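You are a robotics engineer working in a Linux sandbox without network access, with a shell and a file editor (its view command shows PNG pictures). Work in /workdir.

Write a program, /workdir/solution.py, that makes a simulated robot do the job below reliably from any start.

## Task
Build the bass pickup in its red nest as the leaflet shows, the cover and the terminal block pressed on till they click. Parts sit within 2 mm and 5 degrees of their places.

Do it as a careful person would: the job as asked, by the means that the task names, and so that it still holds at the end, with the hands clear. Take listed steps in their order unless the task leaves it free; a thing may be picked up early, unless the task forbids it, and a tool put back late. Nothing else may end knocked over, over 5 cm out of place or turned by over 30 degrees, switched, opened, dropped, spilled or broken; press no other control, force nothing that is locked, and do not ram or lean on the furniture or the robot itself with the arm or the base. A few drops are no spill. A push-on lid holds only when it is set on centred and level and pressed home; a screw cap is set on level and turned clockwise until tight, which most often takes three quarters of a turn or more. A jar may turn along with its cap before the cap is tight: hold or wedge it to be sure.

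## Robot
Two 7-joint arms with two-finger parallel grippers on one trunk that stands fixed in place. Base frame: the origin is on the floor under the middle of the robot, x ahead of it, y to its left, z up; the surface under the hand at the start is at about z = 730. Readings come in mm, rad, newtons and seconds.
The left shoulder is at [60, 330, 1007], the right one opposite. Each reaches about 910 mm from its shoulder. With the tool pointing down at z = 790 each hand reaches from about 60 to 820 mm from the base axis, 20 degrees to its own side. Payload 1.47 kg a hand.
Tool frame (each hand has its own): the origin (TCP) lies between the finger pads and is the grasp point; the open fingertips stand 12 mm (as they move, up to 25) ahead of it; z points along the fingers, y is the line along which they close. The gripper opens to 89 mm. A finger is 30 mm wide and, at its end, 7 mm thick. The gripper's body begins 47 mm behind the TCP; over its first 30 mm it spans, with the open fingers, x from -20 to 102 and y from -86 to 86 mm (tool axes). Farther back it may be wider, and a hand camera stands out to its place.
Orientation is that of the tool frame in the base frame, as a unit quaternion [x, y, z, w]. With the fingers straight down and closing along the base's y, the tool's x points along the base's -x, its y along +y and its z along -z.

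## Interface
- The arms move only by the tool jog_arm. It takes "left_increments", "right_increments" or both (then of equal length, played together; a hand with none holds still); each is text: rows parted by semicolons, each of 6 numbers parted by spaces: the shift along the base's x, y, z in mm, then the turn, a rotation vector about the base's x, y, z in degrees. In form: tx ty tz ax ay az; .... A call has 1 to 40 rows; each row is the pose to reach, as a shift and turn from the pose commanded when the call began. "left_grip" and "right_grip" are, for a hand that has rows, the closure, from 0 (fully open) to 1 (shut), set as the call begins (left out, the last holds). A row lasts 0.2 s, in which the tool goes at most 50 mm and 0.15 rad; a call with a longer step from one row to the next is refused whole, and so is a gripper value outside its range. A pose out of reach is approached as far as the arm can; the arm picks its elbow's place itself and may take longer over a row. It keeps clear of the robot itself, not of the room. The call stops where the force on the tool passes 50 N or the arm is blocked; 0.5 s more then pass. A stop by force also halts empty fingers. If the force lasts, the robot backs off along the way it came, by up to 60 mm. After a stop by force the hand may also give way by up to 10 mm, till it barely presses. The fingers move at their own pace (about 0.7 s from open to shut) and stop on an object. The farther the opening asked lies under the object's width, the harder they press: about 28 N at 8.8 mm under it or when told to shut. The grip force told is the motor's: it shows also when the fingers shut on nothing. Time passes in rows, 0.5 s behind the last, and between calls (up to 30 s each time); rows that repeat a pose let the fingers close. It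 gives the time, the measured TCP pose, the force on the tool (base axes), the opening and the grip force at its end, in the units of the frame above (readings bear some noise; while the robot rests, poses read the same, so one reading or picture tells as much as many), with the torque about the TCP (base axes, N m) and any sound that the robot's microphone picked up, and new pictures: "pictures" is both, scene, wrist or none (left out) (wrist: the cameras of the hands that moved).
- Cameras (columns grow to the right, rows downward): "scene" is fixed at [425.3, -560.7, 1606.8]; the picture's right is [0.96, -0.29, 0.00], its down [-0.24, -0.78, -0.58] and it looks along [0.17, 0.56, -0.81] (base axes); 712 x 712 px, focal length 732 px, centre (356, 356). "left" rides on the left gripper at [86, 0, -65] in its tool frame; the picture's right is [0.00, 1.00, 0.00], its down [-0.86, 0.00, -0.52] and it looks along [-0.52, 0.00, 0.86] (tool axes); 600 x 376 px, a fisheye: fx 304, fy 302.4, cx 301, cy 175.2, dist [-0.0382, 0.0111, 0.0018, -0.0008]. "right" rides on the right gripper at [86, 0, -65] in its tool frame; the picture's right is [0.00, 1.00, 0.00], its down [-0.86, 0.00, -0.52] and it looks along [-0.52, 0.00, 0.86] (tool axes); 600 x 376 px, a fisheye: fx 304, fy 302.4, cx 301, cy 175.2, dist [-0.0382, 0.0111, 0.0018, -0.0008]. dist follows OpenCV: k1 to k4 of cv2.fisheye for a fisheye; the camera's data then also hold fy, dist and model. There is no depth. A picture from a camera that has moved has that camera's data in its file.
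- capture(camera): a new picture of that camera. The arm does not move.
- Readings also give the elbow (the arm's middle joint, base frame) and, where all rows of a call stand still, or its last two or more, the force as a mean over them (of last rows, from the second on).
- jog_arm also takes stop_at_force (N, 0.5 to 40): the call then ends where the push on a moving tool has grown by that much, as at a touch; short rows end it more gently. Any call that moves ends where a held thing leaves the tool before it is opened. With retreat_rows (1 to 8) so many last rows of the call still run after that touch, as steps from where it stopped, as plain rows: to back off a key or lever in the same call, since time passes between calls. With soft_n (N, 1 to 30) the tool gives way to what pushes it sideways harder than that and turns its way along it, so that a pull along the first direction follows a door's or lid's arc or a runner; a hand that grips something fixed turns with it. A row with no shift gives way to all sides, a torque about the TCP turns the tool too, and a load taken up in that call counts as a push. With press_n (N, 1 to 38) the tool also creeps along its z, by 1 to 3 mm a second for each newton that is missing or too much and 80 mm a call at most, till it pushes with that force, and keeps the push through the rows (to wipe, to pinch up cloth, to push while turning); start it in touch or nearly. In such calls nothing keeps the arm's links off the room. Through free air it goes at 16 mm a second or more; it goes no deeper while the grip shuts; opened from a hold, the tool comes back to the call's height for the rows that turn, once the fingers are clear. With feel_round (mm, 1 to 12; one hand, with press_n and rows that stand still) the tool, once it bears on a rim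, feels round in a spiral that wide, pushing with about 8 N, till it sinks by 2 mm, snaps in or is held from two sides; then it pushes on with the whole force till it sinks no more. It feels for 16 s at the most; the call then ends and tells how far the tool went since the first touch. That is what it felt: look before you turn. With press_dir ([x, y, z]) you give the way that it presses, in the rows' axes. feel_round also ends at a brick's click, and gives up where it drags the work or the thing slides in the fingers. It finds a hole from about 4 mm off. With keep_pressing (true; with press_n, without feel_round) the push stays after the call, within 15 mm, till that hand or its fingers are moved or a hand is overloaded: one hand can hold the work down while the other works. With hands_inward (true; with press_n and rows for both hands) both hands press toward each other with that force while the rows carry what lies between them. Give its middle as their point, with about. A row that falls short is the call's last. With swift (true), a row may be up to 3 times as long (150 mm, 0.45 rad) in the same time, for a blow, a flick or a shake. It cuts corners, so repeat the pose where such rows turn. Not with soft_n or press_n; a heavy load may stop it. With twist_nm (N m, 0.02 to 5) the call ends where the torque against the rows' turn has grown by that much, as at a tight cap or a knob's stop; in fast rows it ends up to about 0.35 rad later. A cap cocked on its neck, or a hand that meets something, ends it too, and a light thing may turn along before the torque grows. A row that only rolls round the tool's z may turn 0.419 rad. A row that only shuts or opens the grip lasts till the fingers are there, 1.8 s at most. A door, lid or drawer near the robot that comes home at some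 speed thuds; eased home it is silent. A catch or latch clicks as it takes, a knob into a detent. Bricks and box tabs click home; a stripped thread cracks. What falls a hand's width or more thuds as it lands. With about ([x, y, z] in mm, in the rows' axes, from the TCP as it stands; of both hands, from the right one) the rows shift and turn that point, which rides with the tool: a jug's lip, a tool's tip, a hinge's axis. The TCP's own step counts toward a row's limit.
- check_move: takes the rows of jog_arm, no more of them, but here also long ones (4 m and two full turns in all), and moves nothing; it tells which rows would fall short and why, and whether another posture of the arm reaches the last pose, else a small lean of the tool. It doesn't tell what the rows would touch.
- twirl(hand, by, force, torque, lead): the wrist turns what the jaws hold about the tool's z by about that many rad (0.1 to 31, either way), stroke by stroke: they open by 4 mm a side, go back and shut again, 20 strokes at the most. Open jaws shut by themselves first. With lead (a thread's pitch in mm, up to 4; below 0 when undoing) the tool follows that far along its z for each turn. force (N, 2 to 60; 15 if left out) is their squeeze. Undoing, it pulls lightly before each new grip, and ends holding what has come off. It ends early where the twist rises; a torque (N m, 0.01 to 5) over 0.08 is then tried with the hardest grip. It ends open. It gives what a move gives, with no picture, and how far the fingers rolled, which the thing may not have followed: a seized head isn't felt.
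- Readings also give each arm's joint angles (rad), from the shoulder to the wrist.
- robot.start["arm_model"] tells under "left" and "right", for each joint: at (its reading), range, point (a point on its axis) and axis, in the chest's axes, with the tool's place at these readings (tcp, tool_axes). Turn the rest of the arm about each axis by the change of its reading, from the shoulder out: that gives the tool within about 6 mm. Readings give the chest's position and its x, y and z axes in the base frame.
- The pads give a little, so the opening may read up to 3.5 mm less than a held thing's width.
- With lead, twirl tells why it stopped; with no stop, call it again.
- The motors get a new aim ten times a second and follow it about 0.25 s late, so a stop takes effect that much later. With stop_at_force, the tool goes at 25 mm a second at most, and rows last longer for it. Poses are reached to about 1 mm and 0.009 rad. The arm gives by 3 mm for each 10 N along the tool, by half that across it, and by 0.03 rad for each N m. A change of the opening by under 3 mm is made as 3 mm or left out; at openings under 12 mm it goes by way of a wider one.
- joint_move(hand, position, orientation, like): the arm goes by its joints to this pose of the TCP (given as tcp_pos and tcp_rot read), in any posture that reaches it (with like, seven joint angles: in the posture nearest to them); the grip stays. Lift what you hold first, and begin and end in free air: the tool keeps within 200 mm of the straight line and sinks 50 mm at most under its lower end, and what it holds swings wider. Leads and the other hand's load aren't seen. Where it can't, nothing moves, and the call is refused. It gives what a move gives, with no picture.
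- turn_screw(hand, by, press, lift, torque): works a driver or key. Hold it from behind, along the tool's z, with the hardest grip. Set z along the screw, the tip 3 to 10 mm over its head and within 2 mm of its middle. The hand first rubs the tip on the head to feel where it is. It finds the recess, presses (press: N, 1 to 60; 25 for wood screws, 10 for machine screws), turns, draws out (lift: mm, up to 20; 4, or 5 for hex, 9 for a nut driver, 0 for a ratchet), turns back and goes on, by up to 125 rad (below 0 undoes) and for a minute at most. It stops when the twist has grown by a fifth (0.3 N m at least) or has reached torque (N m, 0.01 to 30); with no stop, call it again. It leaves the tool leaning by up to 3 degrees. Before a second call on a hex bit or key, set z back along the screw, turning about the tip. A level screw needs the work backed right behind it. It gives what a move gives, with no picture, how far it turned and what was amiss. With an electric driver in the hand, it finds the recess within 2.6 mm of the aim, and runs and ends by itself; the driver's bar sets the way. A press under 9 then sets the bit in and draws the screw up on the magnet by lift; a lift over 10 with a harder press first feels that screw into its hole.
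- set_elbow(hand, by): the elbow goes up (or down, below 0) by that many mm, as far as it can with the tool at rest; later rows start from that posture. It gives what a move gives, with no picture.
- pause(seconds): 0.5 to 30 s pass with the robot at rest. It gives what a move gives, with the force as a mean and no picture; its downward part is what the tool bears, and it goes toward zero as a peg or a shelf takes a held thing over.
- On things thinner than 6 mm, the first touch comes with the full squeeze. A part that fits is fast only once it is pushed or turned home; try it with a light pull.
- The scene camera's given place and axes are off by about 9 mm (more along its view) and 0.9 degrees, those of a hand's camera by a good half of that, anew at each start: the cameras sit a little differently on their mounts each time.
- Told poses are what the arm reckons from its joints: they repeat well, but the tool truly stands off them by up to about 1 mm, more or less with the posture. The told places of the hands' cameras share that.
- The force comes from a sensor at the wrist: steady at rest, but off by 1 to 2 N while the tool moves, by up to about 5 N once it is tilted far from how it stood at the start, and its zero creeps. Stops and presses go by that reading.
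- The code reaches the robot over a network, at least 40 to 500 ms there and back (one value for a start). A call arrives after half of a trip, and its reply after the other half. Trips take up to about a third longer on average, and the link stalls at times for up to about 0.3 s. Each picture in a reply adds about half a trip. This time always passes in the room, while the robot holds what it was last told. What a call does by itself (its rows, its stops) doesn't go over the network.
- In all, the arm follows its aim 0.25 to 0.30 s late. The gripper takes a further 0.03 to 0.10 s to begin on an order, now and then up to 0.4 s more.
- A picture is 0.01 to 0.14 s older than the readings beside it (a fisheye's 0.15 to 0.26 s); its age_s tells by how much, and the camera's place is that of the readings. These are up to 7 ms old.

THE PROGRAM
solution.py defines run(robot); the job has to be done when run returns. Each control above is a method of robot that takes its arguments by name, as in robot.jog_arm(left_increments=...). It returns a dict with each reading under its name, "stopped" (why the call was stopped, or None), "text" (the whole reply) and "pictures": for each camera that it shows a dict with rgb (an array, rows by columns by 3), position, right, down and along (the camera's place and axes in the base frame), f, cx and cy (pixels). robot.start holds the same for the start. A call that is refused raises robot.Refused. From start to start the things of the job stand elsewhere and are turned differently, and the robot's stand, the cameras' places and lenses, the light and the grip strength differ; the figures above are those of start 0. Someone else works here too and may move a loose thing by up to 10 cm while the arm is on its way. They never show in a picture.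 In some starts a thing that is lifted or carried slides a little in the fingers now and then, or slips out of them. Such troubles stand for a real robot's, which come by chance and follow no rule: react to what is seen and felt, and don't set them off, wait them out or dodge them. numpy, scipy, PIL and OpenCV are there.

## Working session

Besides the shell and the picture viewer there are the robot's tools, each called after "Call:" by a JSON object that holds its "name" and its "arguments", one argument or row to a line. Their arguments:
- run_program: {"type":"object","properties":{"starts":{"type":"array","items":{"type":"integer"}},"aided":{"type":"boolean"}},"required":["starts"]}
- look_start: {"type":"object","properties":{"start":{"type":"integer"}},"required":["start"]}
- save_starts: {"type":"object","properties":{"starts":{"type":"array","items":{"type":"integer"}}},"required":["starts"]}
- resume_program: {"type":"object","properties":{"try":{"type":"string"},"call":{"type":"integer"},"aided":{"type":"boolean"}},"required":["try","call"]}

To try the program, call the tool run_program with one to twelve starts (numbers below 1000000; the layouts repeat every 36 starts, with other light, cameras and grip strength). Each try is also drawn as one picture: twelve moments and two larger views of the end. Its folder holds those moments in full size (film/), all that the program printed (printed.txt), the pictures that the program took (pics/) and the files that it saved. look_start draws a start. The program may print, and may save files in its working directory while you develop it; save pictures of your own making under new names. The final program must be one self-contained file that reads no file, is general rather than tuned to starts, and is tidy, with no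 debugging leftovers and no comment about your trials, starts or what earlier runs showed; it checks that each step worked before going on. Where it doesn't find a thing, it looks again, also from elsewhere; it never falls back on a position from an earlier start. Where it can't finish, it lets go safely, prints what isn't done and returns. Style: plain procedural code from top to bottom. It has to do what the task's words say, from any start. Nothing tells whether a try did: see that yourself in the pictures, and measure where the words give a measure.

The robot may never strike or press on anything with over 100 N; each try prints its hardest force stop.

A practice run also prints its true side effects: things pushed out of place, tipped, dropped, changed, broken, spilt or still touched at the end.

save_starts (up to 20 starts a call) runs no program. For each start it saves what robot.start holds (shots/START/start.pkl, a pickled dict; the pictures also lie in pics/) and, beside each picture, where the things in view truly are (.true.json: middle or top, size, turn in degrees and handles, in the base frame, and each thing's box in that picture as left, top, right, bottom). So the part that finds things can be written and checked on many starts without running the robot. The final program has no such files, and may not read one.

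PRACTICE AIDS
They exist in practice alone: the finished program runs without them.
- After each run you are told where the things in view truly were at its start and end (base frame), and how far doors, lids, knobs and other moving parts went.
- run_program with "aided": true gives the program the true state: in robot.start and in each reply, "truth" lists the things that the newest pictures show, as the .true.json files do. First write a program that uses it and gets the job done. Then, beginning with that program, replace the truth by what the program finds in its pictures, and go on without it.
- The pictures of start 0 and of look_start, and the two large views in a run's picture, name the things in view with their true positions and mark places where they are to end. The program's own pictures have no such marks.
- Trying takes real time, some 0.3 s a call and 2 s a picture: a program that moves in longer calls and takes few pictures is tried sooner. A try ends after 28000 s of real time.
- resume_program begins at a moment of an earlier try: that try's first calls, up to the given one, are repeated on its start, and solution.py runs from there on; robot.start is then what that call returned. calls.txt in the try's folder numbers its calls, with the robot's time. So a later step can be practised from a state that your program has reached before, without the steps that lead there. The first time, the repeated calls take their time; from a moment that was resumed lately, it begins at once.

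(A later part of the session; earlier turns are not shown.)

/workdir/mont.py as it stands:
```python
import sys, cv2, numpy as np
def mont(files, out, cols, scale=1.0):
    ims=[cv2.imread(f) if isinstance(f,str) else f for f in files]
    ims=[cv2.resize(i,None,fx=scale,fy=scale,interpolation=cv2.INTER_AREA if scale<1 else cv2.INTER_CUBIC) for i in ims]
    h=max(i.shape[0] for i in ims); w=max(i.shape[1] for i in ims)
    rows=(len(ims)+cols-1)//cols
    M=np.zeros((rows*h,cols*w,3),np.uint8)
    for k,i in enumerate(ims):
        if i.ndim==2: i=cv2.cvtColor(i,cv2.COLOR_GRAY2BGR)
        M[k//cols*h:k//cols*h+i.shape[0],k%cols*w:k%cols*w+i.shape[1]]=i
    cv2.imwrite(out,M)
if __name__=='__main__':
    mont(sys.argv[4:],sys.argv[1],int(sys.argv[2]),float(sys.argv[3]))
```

View /workdir/v/a.png

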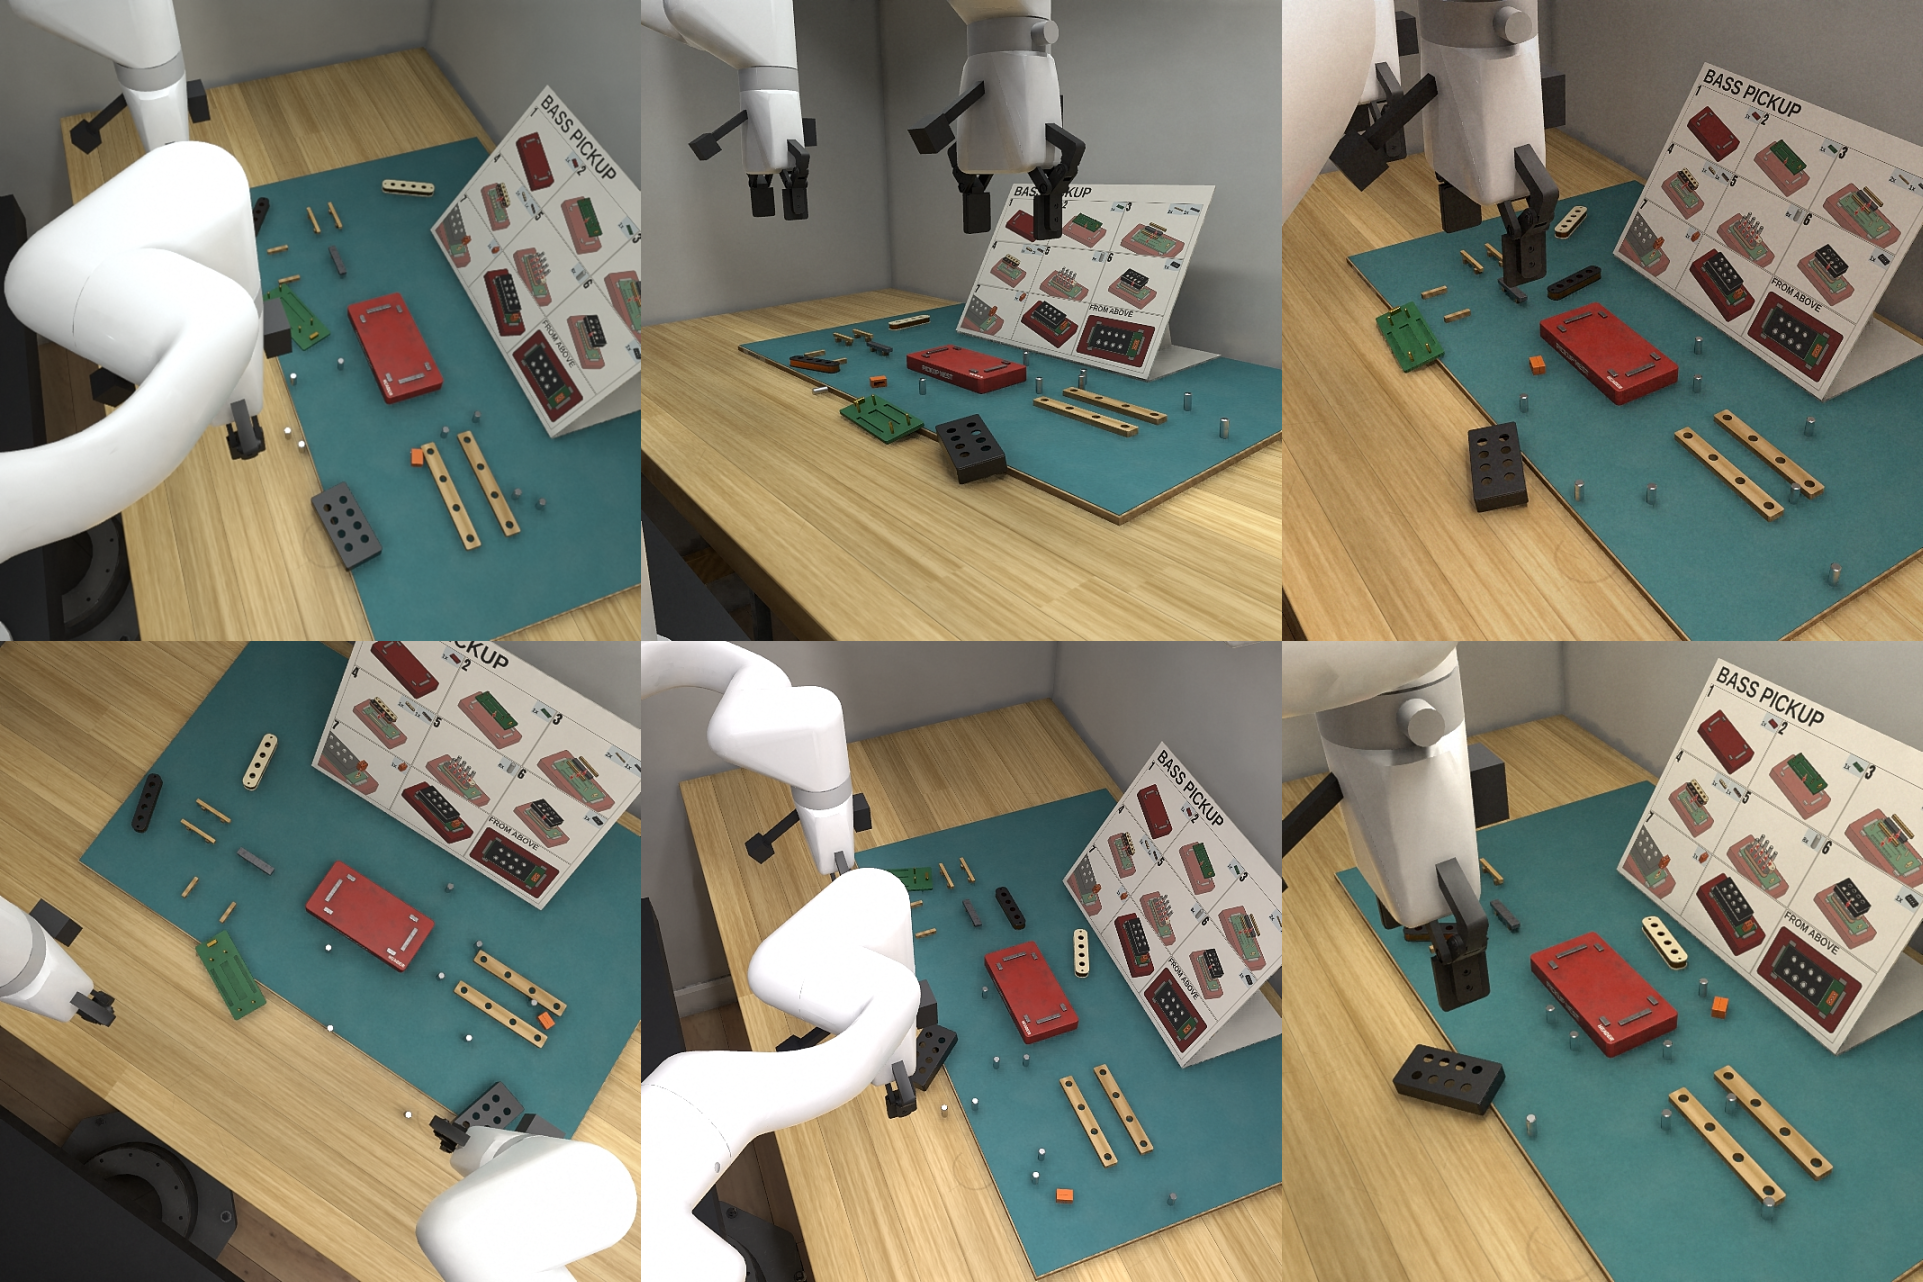

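Call:
{"name": "save_starts", "arguments": {
  "starts": [20,21,22,23,24,25,26,27,28,29,30,31,32,33,34,35,36,37,72,73]
}}

```text
shots/20: start.pkl, pics/000_scene.true.json, pics/000_right.true.json, pics/000_left.true.json
shots/21: start.pkl, pics/000_scene.true.json, pics/000_right.true.json, pics/000_left.true.json
shots/22: start.pkl, pics/000_scene.true.json, pics/000_right.true.json, pics/000_left.true.json
shots/23: start.pkl, pics/000_scene.true.json, pics/000_right.true.json, pics/000_left.true.json
shots/24: start.pkl, pics/000_scene.true.json, pics/000_right.true.json, pics/000_left.true.json
shots/25: start.pkl, pics/000_scene.true.json, pics/000_right.true.json, pics/000_left.true.json
shots/26: start.pkl, pics/000_scene.true.json, pics/000_right.true.json, pics/000_left.true.json
shots/27: start.pkl, pics/000_scene.true.json, pics/000_right.true.json, pics/000_left.true.json
shots/28: start.pkl, pics/000_scene.true.json, pics/000_right.true.json, pics/000_left.true.json
shots/29: start.pkl, pics/000_scene.true.json, pics/000_right.true.json, pics/000_left.true.json
shots/30: start.pkl, pics/000_scene.true.json, pics/000_right.true.json, pics/000_left.true.json
shots/31: start.pkl, pics/000_scene.true.json, pics/000_right.true.json, pics/000_left.true.json
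shots/32: start.pkl, pics/000_scene.true.json, pics/000_right.true.json, pics/000_left.true.json
shots/33: start.pkl, pics/000_scene.true.json, pics/000_right.true.json, pics/000_left.true.json
shots/34: start.pkl, pics/000_scene.true.json, pics/000_right.true.json, pics/000_left.true.json
shots/35: start.pkl, pics/000_scene.true.json, pics/000_right.true.json, pics/000_left.true.json
shots/36: start.pkl, pics/000_scene.true.json, pics/000_right.true.json, pics/000_left.true.json
shots/37: start.pkl, pics/000_scene.true.json, pics/000_right.true.json, pics/000_left.true.json
shots/72: start.pkl, pics/000_scene.true.json, pics/000_right.true.json, pics/000_left.true.json
shots/73: start.pkl, pics/000_scene.true.json, pics/000_right.true.json, pics/000_left.true.json
```

```bash
cd /workdir; python3 - <<'E'
import cv2
im=cv2.imread('shots/3/pics/000_scene.png')
cv2.imwrite('v/a.png',cv2.resize(im[60:450,360:712],None,fx=4,fy=4,interpolation=cv2.INTER_CUBIC))
E
```

```text
(no output)
```

View /workdir/v/a.png

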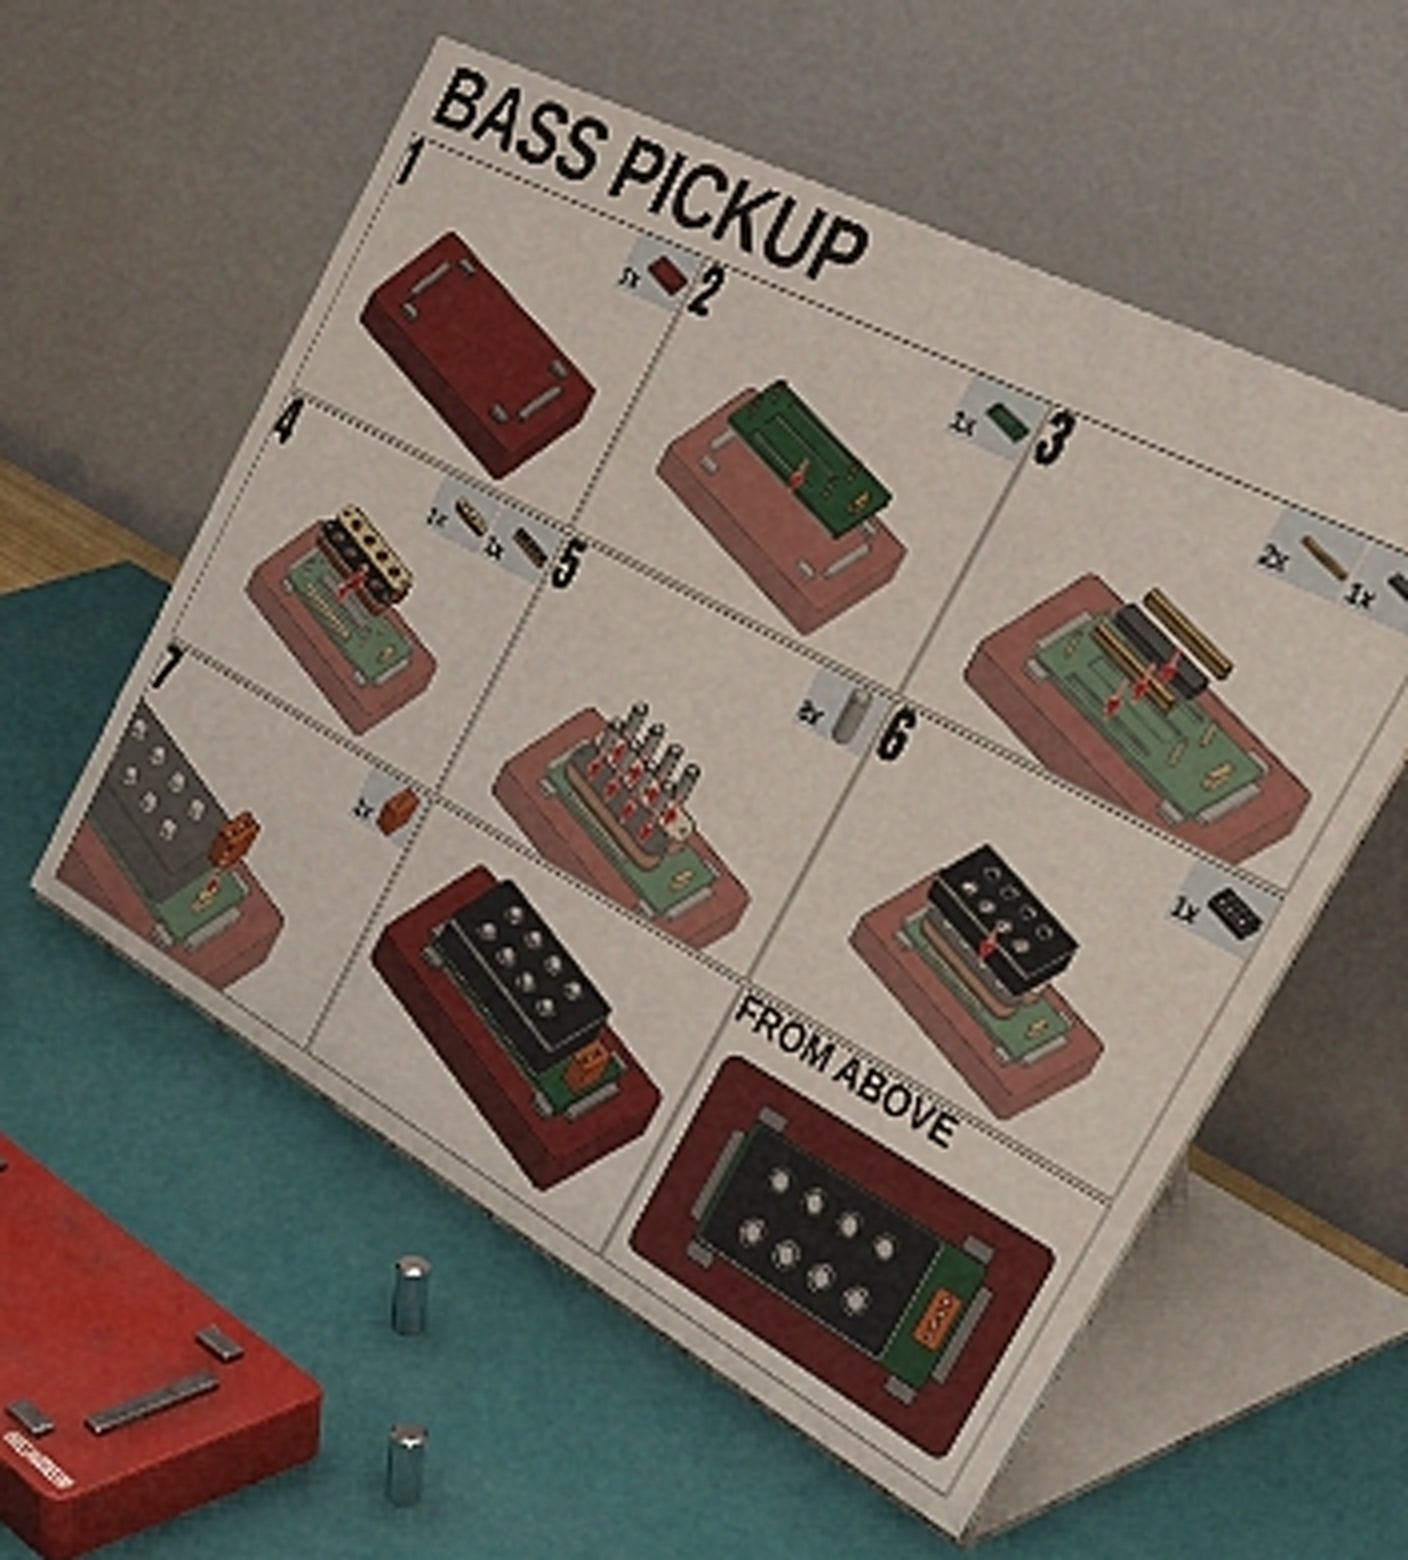

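```bash
cd /workdir; cat > tr.py <<'E'
import json,glob,pickle
def truth(s):
    T={}
    for c in ('scene','left','right'):
        for t in json.load(open(f'/workdir/shots/{s}/pics/000_{c}.true.json'))['things']:
            k=(t['name'],tuple(t['centre']))
            T[k]=t
    return list(T.values())
E
python3 - <<'E'
from tr import *
sh={'pickup baseplate':'P','bar magnet':'M','black coil bobbin':'B','cream coil bobbin':'C','pickup cover':'V','terminal block':'T'}
for s in list(range(20,38))+[72,73]:
    T=truth(s)
    print(s,len(T),' '.join('%s(%d,%d,%d y%d t%d)'%(sh[t['name']],*t['centre'],t['yaw'],t['tilt']) for t in T if t['name'] in sh))
    print('     ',' '.join('(%d,%d%s%s)'%(t['centre'][0],t['centre'][1],'' if t['centre'][2]==751 else ',%d'%t['centre'][2],' t%d y%d'%(t['tilt'],t['yaw']) if t['tilt'] else '') for t in T if t['name']=='pole piece'))
E
python3 mont.py v/a.png 4 0.7 shots/{7,8,11,12,15,17,20,21,22,23,36,72}/pics/000_scene.png
```

```text
20 16 P(495,255,754 y-87 t10) M(627,165,751 y-90 t0) B(747,-118,746 y77 t0) C(779,300,746 y32 t0) V(504,-6,750 y140 t0) T(761,-363,746 y93 t90)
      (464,-155,741) (610,-268) (718,-372) (483,-248) (730,-27) (470,-310,741) (626,-375) (492,-163)
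21 16 P(535,281,755 y110 t4) M(627,165,751 y-90 t0) B(532,46,746 y140 t0) C(772,252,746 y88 t0) V(725,-416,750 y7 t0) T(463,-274,737 y-151 t180)
      (747,-4) (446,-201,741) (730,-299) (600,-184) (575,-118) (726,-136) (670,-193) (460,-103,741)
22 16 P(453,-27,747 y-107 t9) M(628,165,751 y-90 t0) B(720,90,746 y176 t0) C(802,310,746 y21 t0) V(537,-211,750 y14 t0) T(582,7,746 y132 t90)
      (515,-334) (566,-38) (744,-219) (464,-275,741) (562,53) (534,-5) (527,-135) (561,-286)
23 16 P(494,79,750 y99 t0) M(627,265,751 y-90 t0) B(619,465,746 y-170 t0) C(783,309,746 y-90 t0) V(503,-131,750 y-23 t0) T(594,-283,746 y-180 t90)
      (642,-276) (684,-80) (661,-151) (491,-48) (570,-251) (735,-78) (605,-158) (741,-269)
24 16 P(535,81,750 y111 t0) M(627,165,751 y-90 t0) B(687,191,746 y-88 t0) C(827,272,746 y-169 t0) V(544,-240,750 y-90 t0) T(480,-219,746 y170 t90)
      (510,-331) (452,-23,741) (537,-131) (465,-184,741) (647,-379) (692,-382) (731,-182) (612,-221)
25 16 P(480,120,750 y-81 t0) M(627,165,751 y-90 t0) B(585,347,746 y-97 t0) C(824,234,746 y-161 t0) V(515,-202,750 y-84 t0) T(618,-333,746 y174 t90)
      (656,93) (729,81) (672,-266) (493,-326) (528,-99) (493,-82) (735,-251) (716,-165)
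26 16 P(560,322,756 y-147 t10) M(678,265,751 y-90 t0) B(581,95,746 y-151 t0) C(829,417,746 y-106 t0) V(758,-321,750 y-83 t0) T(530,-142,746 y-88 t90)
      (717,-111) (558,-239) (571,-206) (624,-191) (712,-230) (670,-195) (792,-21) (688,-288)
27 16 P(516,195,757 y58 t10) M(627,165,751 y-90 t0) B(692,359,746 y-97 t0) C(823,290,746 y173 t0) V(637,-411,750 y-21 t0) T(517,-119,746 y-128 t90)
      (576,-210) (650,-162) (445,-182,741) (456,-106,741) (485,-214) (458,-211,741) (494,-52) (581,-137)
28 16 P(492,119,750 y-71 t0) M(627,165,751 y-90 t0) B(735,118,746 y11 t0) C(861,261,746 y117 t0) V(455,-276,746 y-112 t9) T(684,-422,746 y134 t90)
      (535,-336) (505,-137) (605,-190) (714,-367) (514,-52) (726,-319) (577,-185) (462,-186,735 t90 y-89)
29 16 P(508,41,750 y126 t0) M(627,165,751 y-90 t0) B(717,331,746 y0 t0) C(791,246,746 y-23 t0) V(493,-310,750 y-4 t0) T(433,-204,736 y167 t90)
      (505,-140) (741,-164) (538,-365) (694,-328) (641,-358) (525,-190) (760,-314) (734,-401)
30 16 P(509,225,756 y39 t5) M(627,265,751 y-90 t0) B(753,147,746 y89 t0) C(797,409,746 y165 t0) V(502,57,750 y13 t0) T(672,-235,746 y-150 t90)
      (668,-108) (505,-134) (728,-121) (611,-143) (575,118) (453,-29,741) (564,-289) (518,-100)
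31 16 P(460,103,748 y-117 t9) M(627,115,751 y-90 t0) B(731,283,746 y-28 t0) C(862,205,746 y-150 t0) V(452,-134,746 y134 t7) T(764,-53,746 y10 t90)
      (571,-53) (755,25) (467,-48,741) (599,-325) (566,-286) (579,-77) (558,-388) (723,-438)
32 16 P(498,276,754 y-172 t10) M(627,265,751 y-90 t0) B(617,447,746 y-15 t0) C(869,316,746 y179 t0) V(522,53,750 y90 t0) T(590,-301,746 y173 t90)
      (762,58) (489,-122) (736,62) (723,-227) (463,-175,741) (465,110,735 t90 y-86) (607,-184) (612,-213)
33 16 P(497,296,754 y-177 t10) M(627,265,751 y-90 t0) B(550,396,746 y-16 t0) C(772,58,746 y96 t0) V(502,-198,750 y-3 t0) T(739,-197,746 y25 t90)
      (545,32) (565,-294) (498,-21) (673,-238) (534,-89) (488,-121) (693,-70) (727,-68)
34 16 P(601,332,755 y67 t4) M(677,215,751 y-90 t0) B(515,121,744 y-29 t10) C(878,279,746 y-153 t0) V(568,-90,750 y-160 t0) T(608,-238,746 y-132 t90)
      (779,107) (493,-119,741) (779,-95) (653,-330) (748,132) (662,-232) (606,-188) (781,-291)
35 16 P(526,133,758 y-113 t6) M(627,65,751 y-90 t0) B(718,227,746 y109 t0) C(864,111,746 y1 t0) V(479,-252,750 y-38 t0) T(505,-441,746 y-96 t90)
      (666,-279) (724,-514) (650,-241) (497,-351) (605,-290) (602,-391) (749,-427) (645,-499)
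36 16 P(575,33,750 y-71 t0) M(677,115,751 y-90 t0) B(575,257,746 y57 t0) C(860,243,746 y-26 t0) V(541,-313,750 y99 t0) T(666,-254,746 y-23 t90)
      (540,-84) (770,-225) (794,-367) (508,-161,741) (615,-81) (521,-187,741) (717,-233) (770,-345)
37 16 P(457,234,748 y57 t8) M(627,265,751 y-90 t0) B(703,445,746 y-94 t0) C(805,379,746 y-179 t0) V(528,-229,750 y65 t0) T(715,-111,746 y177 t90)
      (631,-40) (721,-12) (509,0) (548,84) (662,-47) (588,-154) (667,-288) (749,-246)
72 16 P(575,33,750 y-71 t0) M(677,115,751 y-90 t0) B(575,257,746 y57 t0) C(860,243,746 y-26 t0) V(541,-313,750 y99 t0) T(666,-254,746 y-23 t90)
      (540,-84) (770,-225) (794,-367) (508,-161,741) (615,-81) (521,-187,741) (717,-233) (770,-345)
73 16 P(457,234,748 y57 t8) M(628,265,751 y-90 t0) B(703,445,746 y-94 t0) C(805,379,746 y-179 t0) V(528,-229,750 y65 t0) T(715,-111,746 y176 t90)
      (631,-40) (721,-12) (509,0) (548,84) (662,-47) (588,-154) (667,-288) (749,-246)
```

View /workdir/v/a.png

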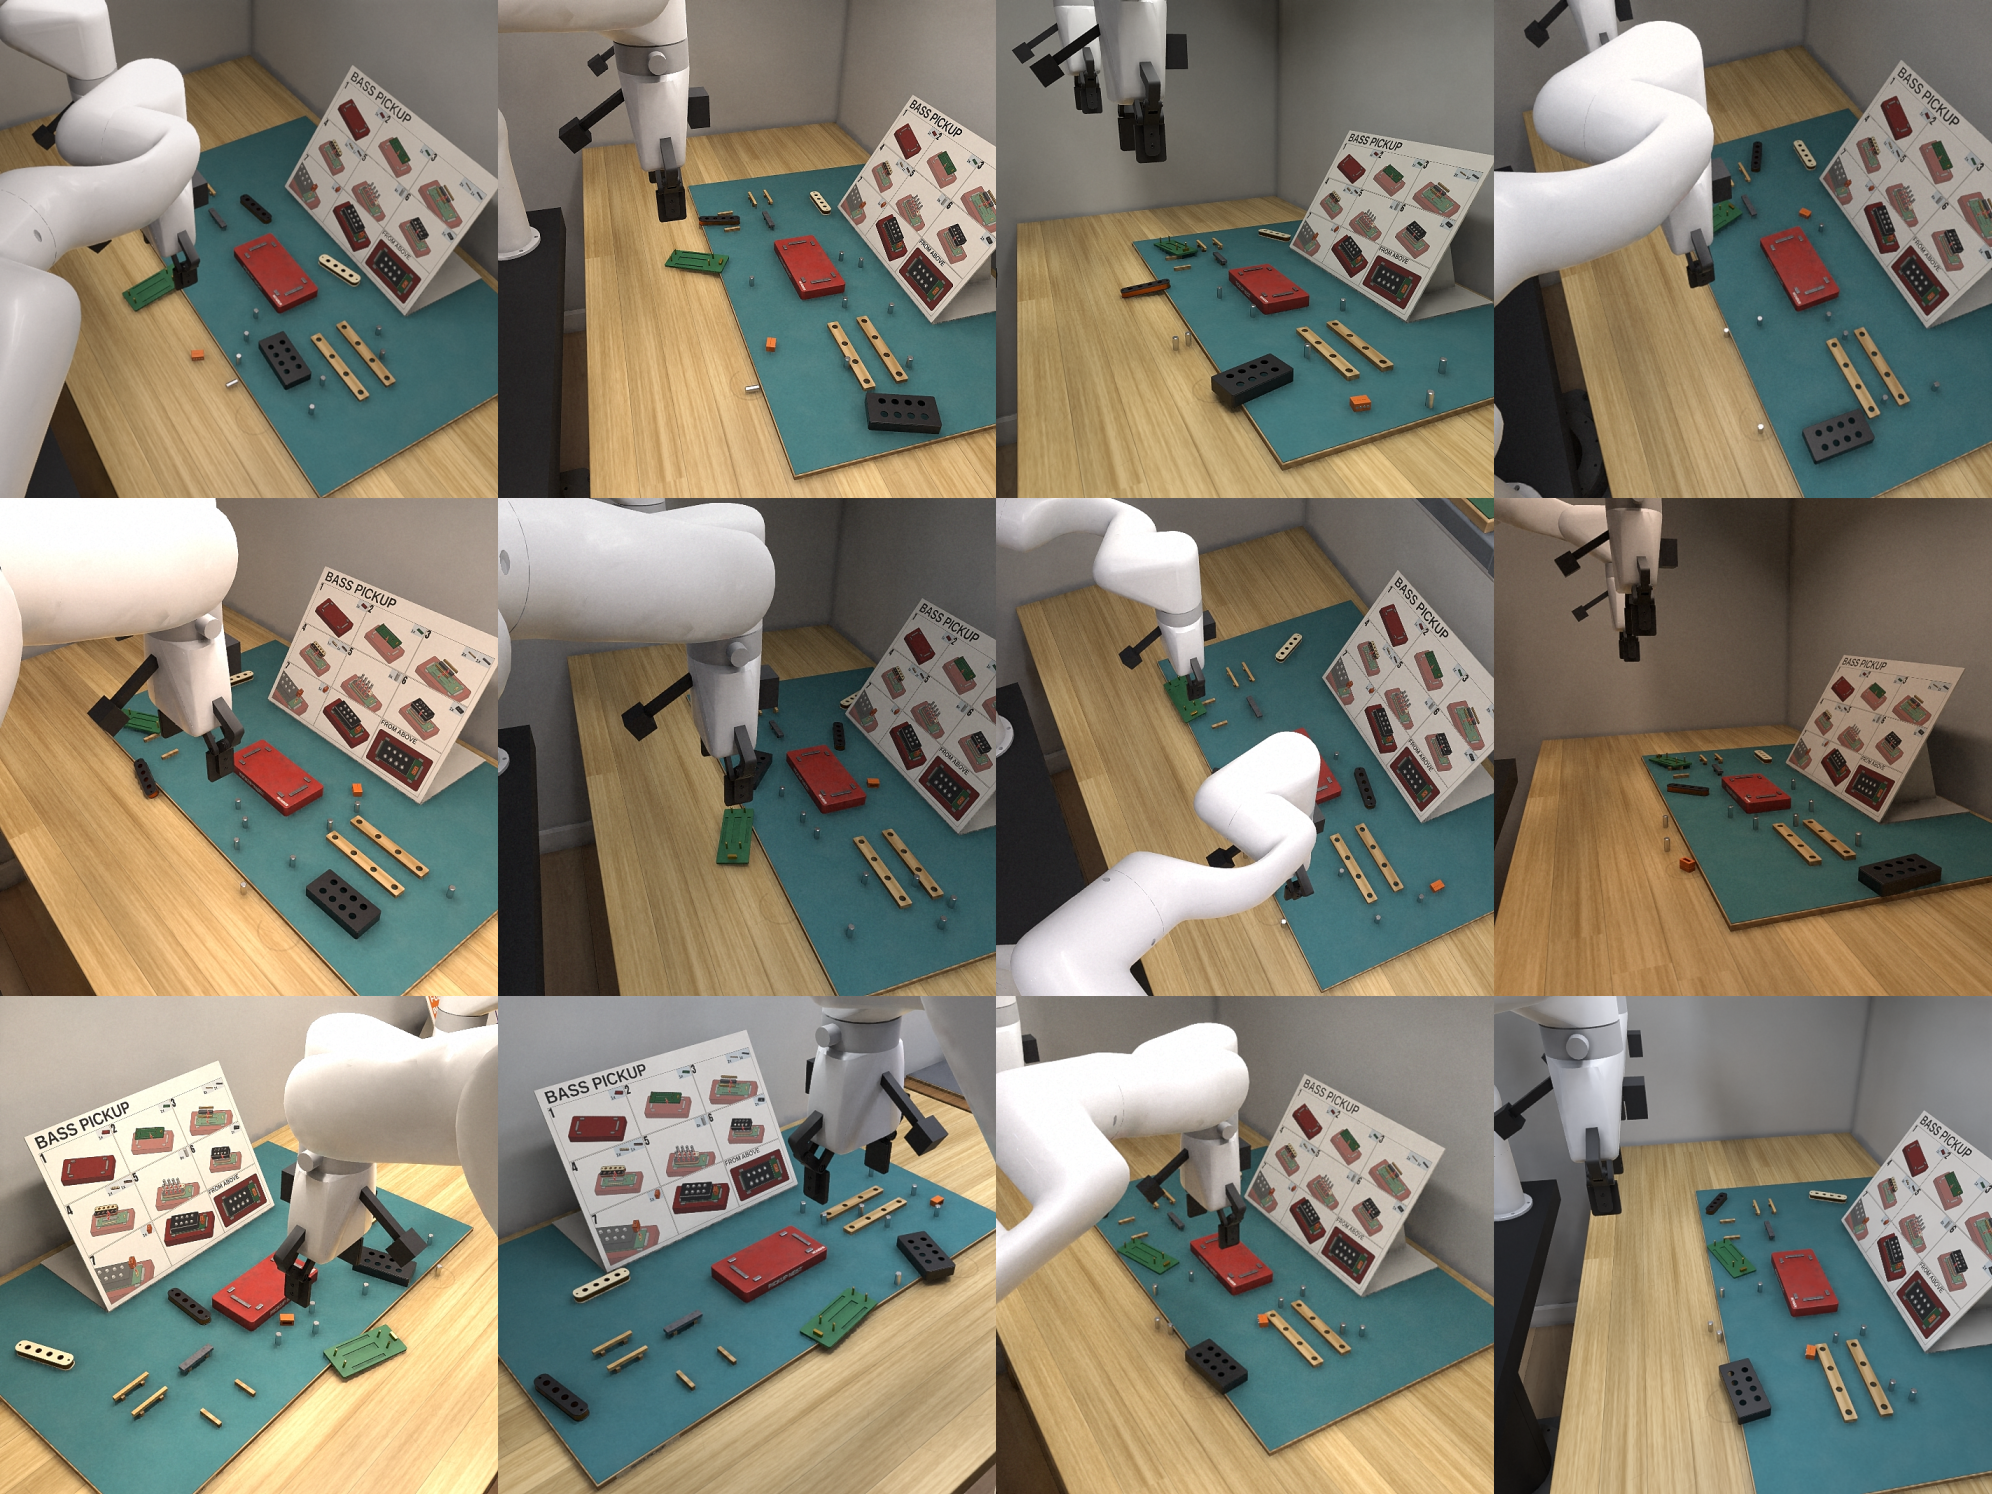

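```bash
cd /workdir; cat > geo.py <<'E'
import numpy as np, cv2, json, pickle
from scipy.spatial.transform import Rotation as Rot
def project(cam,P):
    P=np.asarray(P,float)
    R=np.array([cam['right'],cam['down'],cam['along']],float)
    c=(P-np.asarray(cam['position']))@R.T
    if cam.get('model')=='fisheye':
        r=np.hypot(c[...,0],c[...,1])+1e-9
        th=np.arctan2(r,c[...,2]); k=cam['dist']; t2=th*th
        td=th*(1+t2*(k[0]+t2*(k[1]+t2*(k[2]+t2*k[3]))))
        return np.stack([cam['cx']+cam['f']*td*c[...,0]/r,cam['cy']+cam['fy']*td*c[...,1]/r],-1)
    return np.stack([cam['cx']+cam['f']*c[...,0]/c[...,2],cam['cy']+cam['f']*c[...,1]/c[...,2]],-1)
def rays(cam,uv):
    uv=np.asarray(uv,float)
    R=np.array([cam['right'],cam['down'],cam['along']],float)
    x=(uv[...,0]-cam['cx'])/cam['f']; y=(uv[...,1]-cam['cy'])/cam.get('fy',cam['f'])
    if cam.get('model')=='fisheye':
        td=np.hypot(x,y)+1e-12; th=td.copy(); k=cam['dist']
        for _ in range(8):
            t2=th*th; th=td/(1+t2*(k[0]+t2*(k[1]+t2*(k[2]+t2*k[3]))))
        d=np.stack([np.sin(th)*x/td,np.sin(th)*y/td,np.cos(th)],-1)
    else:
        d=np.stack([x,y,np.ones_like(x)],-1); d/=np.linalg.norm(d,axis=-1,keepdims=True)
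    return d@R
def onplane(cam,uv,z):
    d=rays(cam,uv); p=np.asarray(cam['position'])
    return p+d*((z-p[2])/d[...,2])[...,None]
def ortho(cam,x0,x1,y0,y1,z,s=1.0):
    # up = +x, right = -y
    xs=x1-(np.arange(int((x1-x0)*s))+.5)/s; ys=y1-(np.arange(int((y1-y0)*s))+.5)/s
    X,Y=np.meshgrid(xs,ys,indexing='ij')
    uv=project(cam,np.stack([X,Y,np.full_like(X,z)],-1)).astype(np.float32)
    return cv2.remap(cam['rgb'],uv[...,0],uv[...,1],cv2.INTER_CUBIC)
def load(path):
    cam=json.load(open(path.replace('.png','.json')))
    cam['rgb']=cv2.imread(path)[...,::-1].copy()
    return cam
def save(path,rgb): cv2.imwrite(path,rgb[...,::-1] if rgb.ndim==3 else rgb)
def grid(im,x0,x1,y0,y1,s,step=50):
    im=im.copy()
    for x in np.arange(np.ceil(x0/step)*step,x1,step):
        r=int((x1-x)*s); cv2.line(im,(0,r),(12,r),(255,255,0),1); cv2.putText(im,'%g'%x,(14,r+4),0,0.4,(255,255,0),1)
    for y in np.arange(np.ceil(y0/step)*step,y1,step):
        c=int((y1-y)*s); cv2.line(im,(c,0),(c,12),(255,255,0),1); cv2.putText(im,'%g'%y,(c-12,24),0,0.4,(255,255,0),1)
    return im
E
python3 - <<'E'
from geo import *
c=load('shots/9/pics/000_scene.png')
b=(380,1150,-620,520)
save('v/a.png',grid(ortho(c,*b,740,1.3),*b,1.3))
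E
```

```text
(no output)
```

View /workdir/v/a.png

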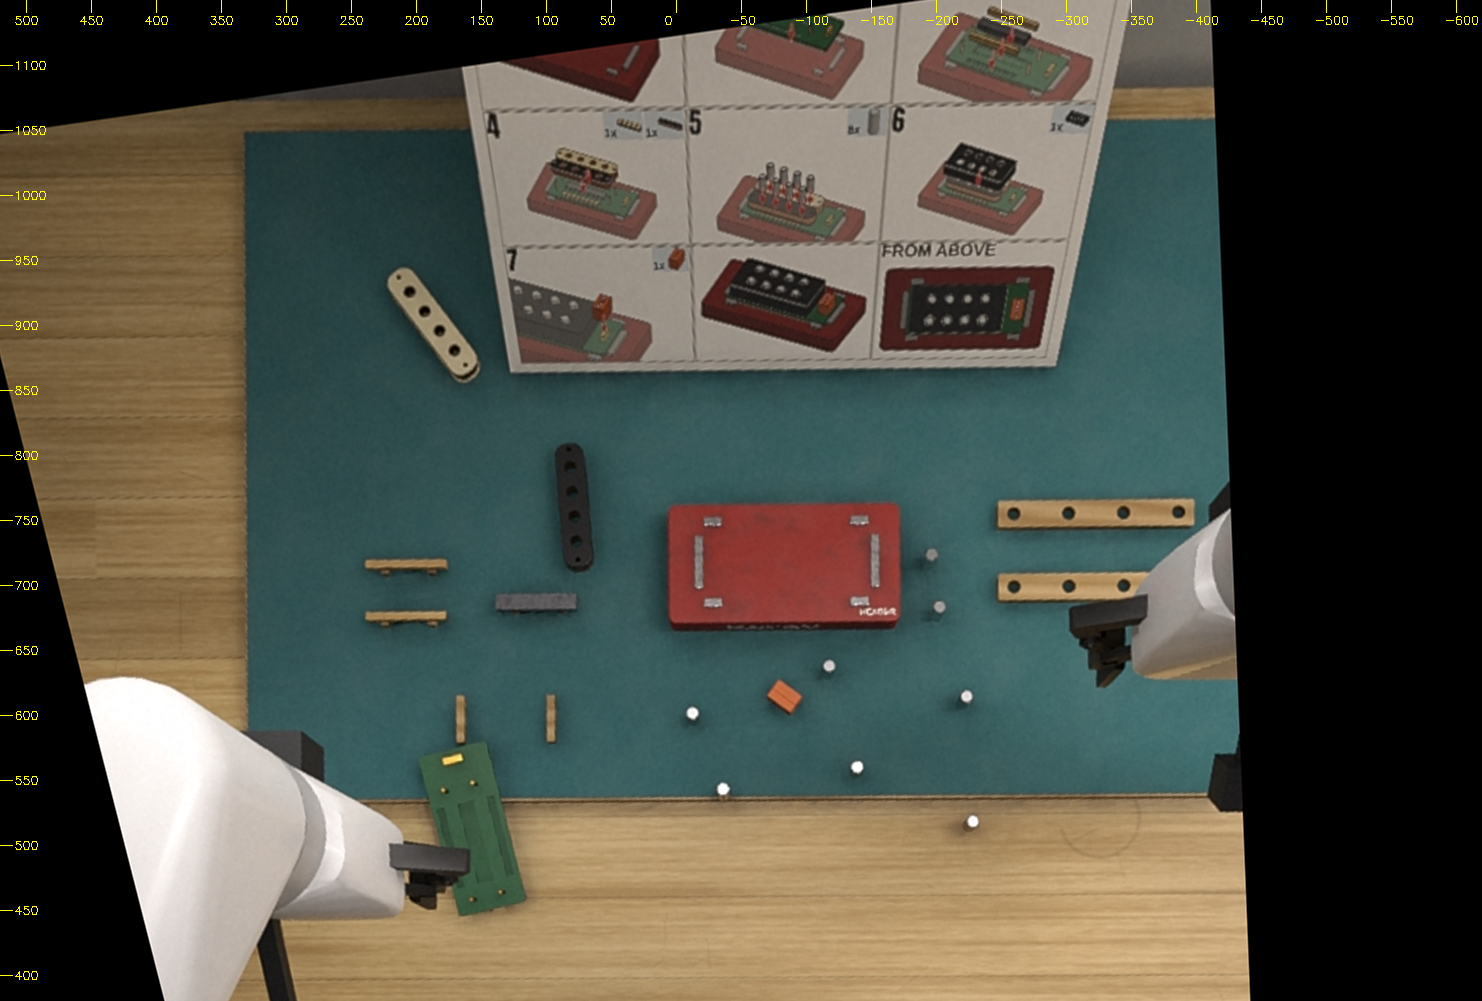

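```bash
cd /workdir; cat > base.py <<'E'
import numpy as np, cv2, pickle, time
from scipy.spatial.transform import Rotation as Rot
S={}
LOG=[]
DOWN=Rot.from_quat([0,1,0,0])
CAM_P=np.array([86.,0,-65]); CAM_A=np.array([-0.5165,0,0.8563])
def note(r):
    S['r']=r
    LOG.append({k:v for k,v in r.items() if k not in('pictures','arm_model')})
    return r
def pose(h):
    r=S['r']; return np.array(r[h+'_tcp_pos'],float),Rot.from_quat(r[h+'_tcp_rot'])
def ori(yaw=0,pitch=0,roll=0):
    # pitch>0: fingers lean forward (away from camera side)
    return Rot.from_euler('z',yaw,degrees=True)*Rot.from_euler('y',-pitch,degrees=True)*Rot.from_euler('x',roll,degrees=True)*DOWN
def rows_to(h,p,R,step=45.,astep=0.14,hold=0):
    p0,R0=pose(h)
    d=np.asarray(p,float)-p0; rv=(R*R0.inv()).as_rotvec()
    n=max(1,int(np.ceil(max(np.linalg.norm(d)/step,np.linalg.norm(rv)/astep))))
    rows=[np.r_[d*k/n,np.degrees(rv)*k/n] for k in range(1,n+1)]
    rows+= [rows[-1]]*hold
    return '; '.join(' '.join('%.3f'%v for v in r) for r in rows)
def go(h,p,R,grip=None,step=45.,hold=0,**kw):
    a={h+'_increments':rows_to(h,p,R,step,hold=hold)}
    if grip is not None: a[h+'_grip']=grip
    r=note(S['robot'].jog_arm(**a,**kw))
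    if r['stopped']: print('stopped',r['stopped'])
    return r
def look_pose(T,R,dist):
    return np.asarray(T,float)-R.apply(CAM_P+CAM_A*dist)
def snap(h):
    r=S['robot'].capture(camera=h)
    return r
def begin(robot):
    S['robot']=robot; note(robot.start)
def end():
    pickle.dump(LOG,open('log.pkl','wb'))
E
cat > ex.py <<'E'
def run(robot):
    begin(robot)
    import os; print(os.getcwd(), os.listdir('.'), os.path.exists('/workdir/geo.py'))
    h='right'
    go('left',[400,400,1050],ori())
    # leaflet
    for y in (60,-75,-210):
      for z,x in ((810,900),(940,975)):
        R=ori(0,28)
        p=look_pose([x,y,z],R,235)
        r=go(h,p,R,hold=2,pictures='wrist'); print(p,r['right_tcp_pos'])
    print(r['text'])
    R=ori(0,0)
    r=go(h,look_pose([700,-75,760],R,190),R,hold=2,pictures='wrist')
    R=ori(0,-25)
    r=go(h,look_pose([700,-75,760],R,190),R,hold=2,pictures='wrist')
    r=snap(h); print(r.keys()); print(r['text'])
    for yaw in (0,54,-36):
        R=ori(yaw,5)
        r=go(h,look_pose([604,-75,746],R,175)+[0,0,10],R,hold=2,pictures='wrist')
    R=ori(0,0)
    r=go(h,look_pose([719,-474,750],R,190),R,hold=2,pictures='wrist')
    go(h,[400,-350,1000],ori())
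    h='left'
    for T,yaw in (((505,167,745),0),((505,167,745),-77),((752,86,746),0),((690,170,750),0)):
        R=ori(yaw,0)
        r=go(h,look_pose(T,R,190),R,hold=2,pictures='wrist')
    print(robot.check_move(left_increments=rows_to(h,[894,194,765],ori(37)))['text'])
    end()
E
cat base.py ex.py > solution.py
```

```text
(no output)
```

Call:
{"name": "run_program", "arguments": {
  "starts": [9],
  "aided": true
}}

```text
start 9: the program ran to its end; ended at 49 s after 20 calls; force stops 0; side effects: none; picture: runs/004_start9/film.png
truly, at the start (base frame, mm): pickup baseplate middle [505.0, 167.0, 748.0], turned 13.0 degrees; bar magnet middle [678.0, 115.0, 751.0], turned -90.0 degrees; maple spacer middle [668.0, 215.0, 751.0], turned -90.0 degrees; maple spacer middle [708.0, 215.0, 751.0], turned -90.0 degrees; black coil bobbin middle [752.0, 86.0, 746.0], turned -175.0 degrees; cream coil bobbin middle [894.0, 194.0, 746.0], turned 37.0 degrees; pole piece middle [531.0, -28.0, 751.0], turned 168.0 degrees; pole piece middle [589.0, -5.0, 751.0], turned -47.0 degrees; pole piece middle [624.0, -109.0, 751.0], turned -24.0 degrees; pole piece middle [600.0, -213.0, 751.0], turned -128.0 degrees; pole piece middle [668.0, -193.0, 751.0], turned -53.0 degrees; pole piece middle [708.0, -187.0, 751.0], turned 50.0 degrees; pole piece middle [547.0, -130.0, 751.0], turned -158.0 degrees; pole piece middle [507.0, -219.0, 741.0], turned 5.0 degrees; pickup cover middle [719.0, -474.0, 750.0], turned 154.0 degrees; terminal block middle [604.0, -75.0, 746.0], turned -36.0 degrees
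truly, at the end (base frame, mm): pickup baseplate middle [451.0, 117.0, 740.0], turned 33.0 degrees; bar magnet middle [678.0, 115.0, 751.0], turned -90.0 degrees; maple spacer middle [668.0, 215.0, 751.0], turned -90.0 degrees; maple spacer middle [708.0, 215.0, 751.0], turned -90.0 degrees; black coil bobbin middle [752.0, 86.0, 746.0], turned -175.0 degrees; cream coil bobbin middle [894.0, 194.0, 746.0], turned 37.0 degrees; pole piece middle [531.0, -28.0, 751.0], turned 168.0 degrees; pole piece middle [589.0, -5.0, 751.0], turned -47.0 degrees; pole piece middle [624.0, -109.0, 751.0], turned -24.0 degrees; pole piece middle [600.0, -213.0, 751.0], turned -128.0 degrees; pole piece middle [668.0, -193.0, 751.0], turned -53.0 degrees; pole piece middle [708.0, -187.0, 751.0], turned 50.0 degrees; pole piece middle [547.0, -130.0, 751.0], turned -158.0 degrees; pole piece middle [507.0, -219.0, 741.0], turned 5.0 degrees; pickup cover middle [719.0, -474.0, 750.0], turned 154.0 degrees; terminal block middle [604.0, -75.0, 746.0], turned -36.0 degrees
/workdir/runs/004_start9 ['.link', 'solution.py', 'printed.txt', 'pics'] True
[804.8071758   60.         913.67566184] [749.5, -22.2, 932.1]
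[ 879.8071758    60.         1043.67566184] [749.4, -22.4, 931.8]
[804.8071758  -75.         913.67566184] [804.9, -75.0, 913.6]
[ 879.8071758   -75.         1043.67566184] [814.9, -75.1, 933.2]
[ 804.8071758  -210.          913.67566184] [804.7, -210.9, 912.4]
[ 879.8071758  -210.         1043.67566184] [854.6, -211.7, 1003.1]
time_s: 15.2
left_tcp_pos: [399.7, 399.7, 1049.6]
left_tcp_rot: [0.0, 1.0, 0.0, 0.0]
left_force: [0.1, 0.0, 0.1]
left_torque: [0.01, 0.02, 0.0]
left_width: 88.8
left_gripper_force: 0.1
left_joint angles: [0.562, -0.565, -0.588, 2.224, -0.305, 1.414, -3.042]
left_elbow: [-25.9, 418.9, 1278.0]
right_tcp_pos: [854.6, -211.7, 1003.1]
right_tcp_rot: [0.001, 0.97, 0.001, 0.244]
right_force: [-0.1, -0.2, -0.5]
right_torque: [0.03, -0.05, 0.02]
right_width: 88.8
right_gripper_force: 0.1
right_joint angles: [3.056, -1.297, -1.504, 0.476, -1.691, 1.391, -2.74]
right_elbow: [345.1, -301.9, 1090.0]
right hand out of reach, approached as far as the arm can: row 3 (row 3: joint 1 at its end (1 is at the shoulder); short by 11.0 mm and 0.0 rad)
right joints allow a turn about the tool's z of: [5.76, -0.349]
chest position: [-0.1, -0.1, 1007.0]
chest axes: [[1.0, 0.0, 0.0], [0.0, 1.0, 0.0], [0.0, 0.0, 1.0]]
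dict_keys(['stopped', 'text', 'taken', 'truth', 'pictures'])
taken
left hand would fall short: row 3, 4, 5, 6 (row 3: the arm is stretched; short by 22.0 mm and 0.052 rad; no clear posture reaches the last pose from here)
```

```bash
cd /workdir; ls runs/004_start9 runs/004_start9/pics; head -30 runs/004_start9/calls.txt | cut -c1-200; python3 - <<'E'
from geo import *
from mont import mont
import glob
fs=sorted(glob.glob('runs/004_start9/pics/*right.png'))
print(fs)
mont([cv2.imread(f)[::-1,::-1].copy() for f in fs[1:7]],'v/a.png',2,1.6)
E
```

```text
runs/004_start9:
calls.txt
film
film.png
log.pkl
pics
printed.txt
solution.py

runs/004_start9/pics:
000_left.json
000_left.png
000_right.json
000_right.png
000_scene.json
000_scene.png
002_right.json
002_right.png
004_right.json
004_right.png
005_right.json
005_right.png
006_right.json
006_right.png
008_right.json
008_right.png
009_right.json
009_right.png
010_right.json
010_right.png
012_right.json
012_right.png
013_right.json
013_right.png
014_right.json
014_right.png
015_right.json
015_right.png
017_right.json
017_right.png
018_right.json
018_right.png
021_left.json
021_left.png
023_left.json
023_left.png
024_left.json
024_left.png
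026_left.json
026_left.png
1 1.7 s jog_arm
2 5.4 s jog_arm
3 7.5 s jog_arm
4 9.3 s jog_arm
5 10.6 s jog_arm
6 12.8 s jog_arm
7 15.2 s jog_arm
8 18.6 s jog_arm
9 19.9 s jog_arm
10 20.4 s capture
11 22.5 s jog_arm
12 25.3 s jog_arm
13 29.1 s jog_arm
14 32.6 s jog_arm
15 35.6 s jog_arm
16 38.5 s jog_arm
17 42.3 s jog_arm
18 45.4 s jog_arm
19 48.3 s jog_arm
20 48.8 s check_move
['runs/004_start9/pics/000_right.png', 'runs/004_start9/pics/002_right.png', 'runs/004_start9/pics/004_right.png', 'runs/004_start9/pics/005_right.png', 'runs/004_start9/pics/006_right.png', 'runs/004_start9/pics/008_right.png', 'runs/004_start9/pics/009_right.png', 'runs/004_start9/pics/010_right.png', 'runs/004_start9/pics/012_right.png', 'runs/004_start9/pics/013_right.png', 'runs/004_start9/pics/014_right.png', 'runs/004_start9/pics/015_right.png', 'runs/004_start9/pics/017_right.png', 'runs/004_start9/pics/018_right.png']
```

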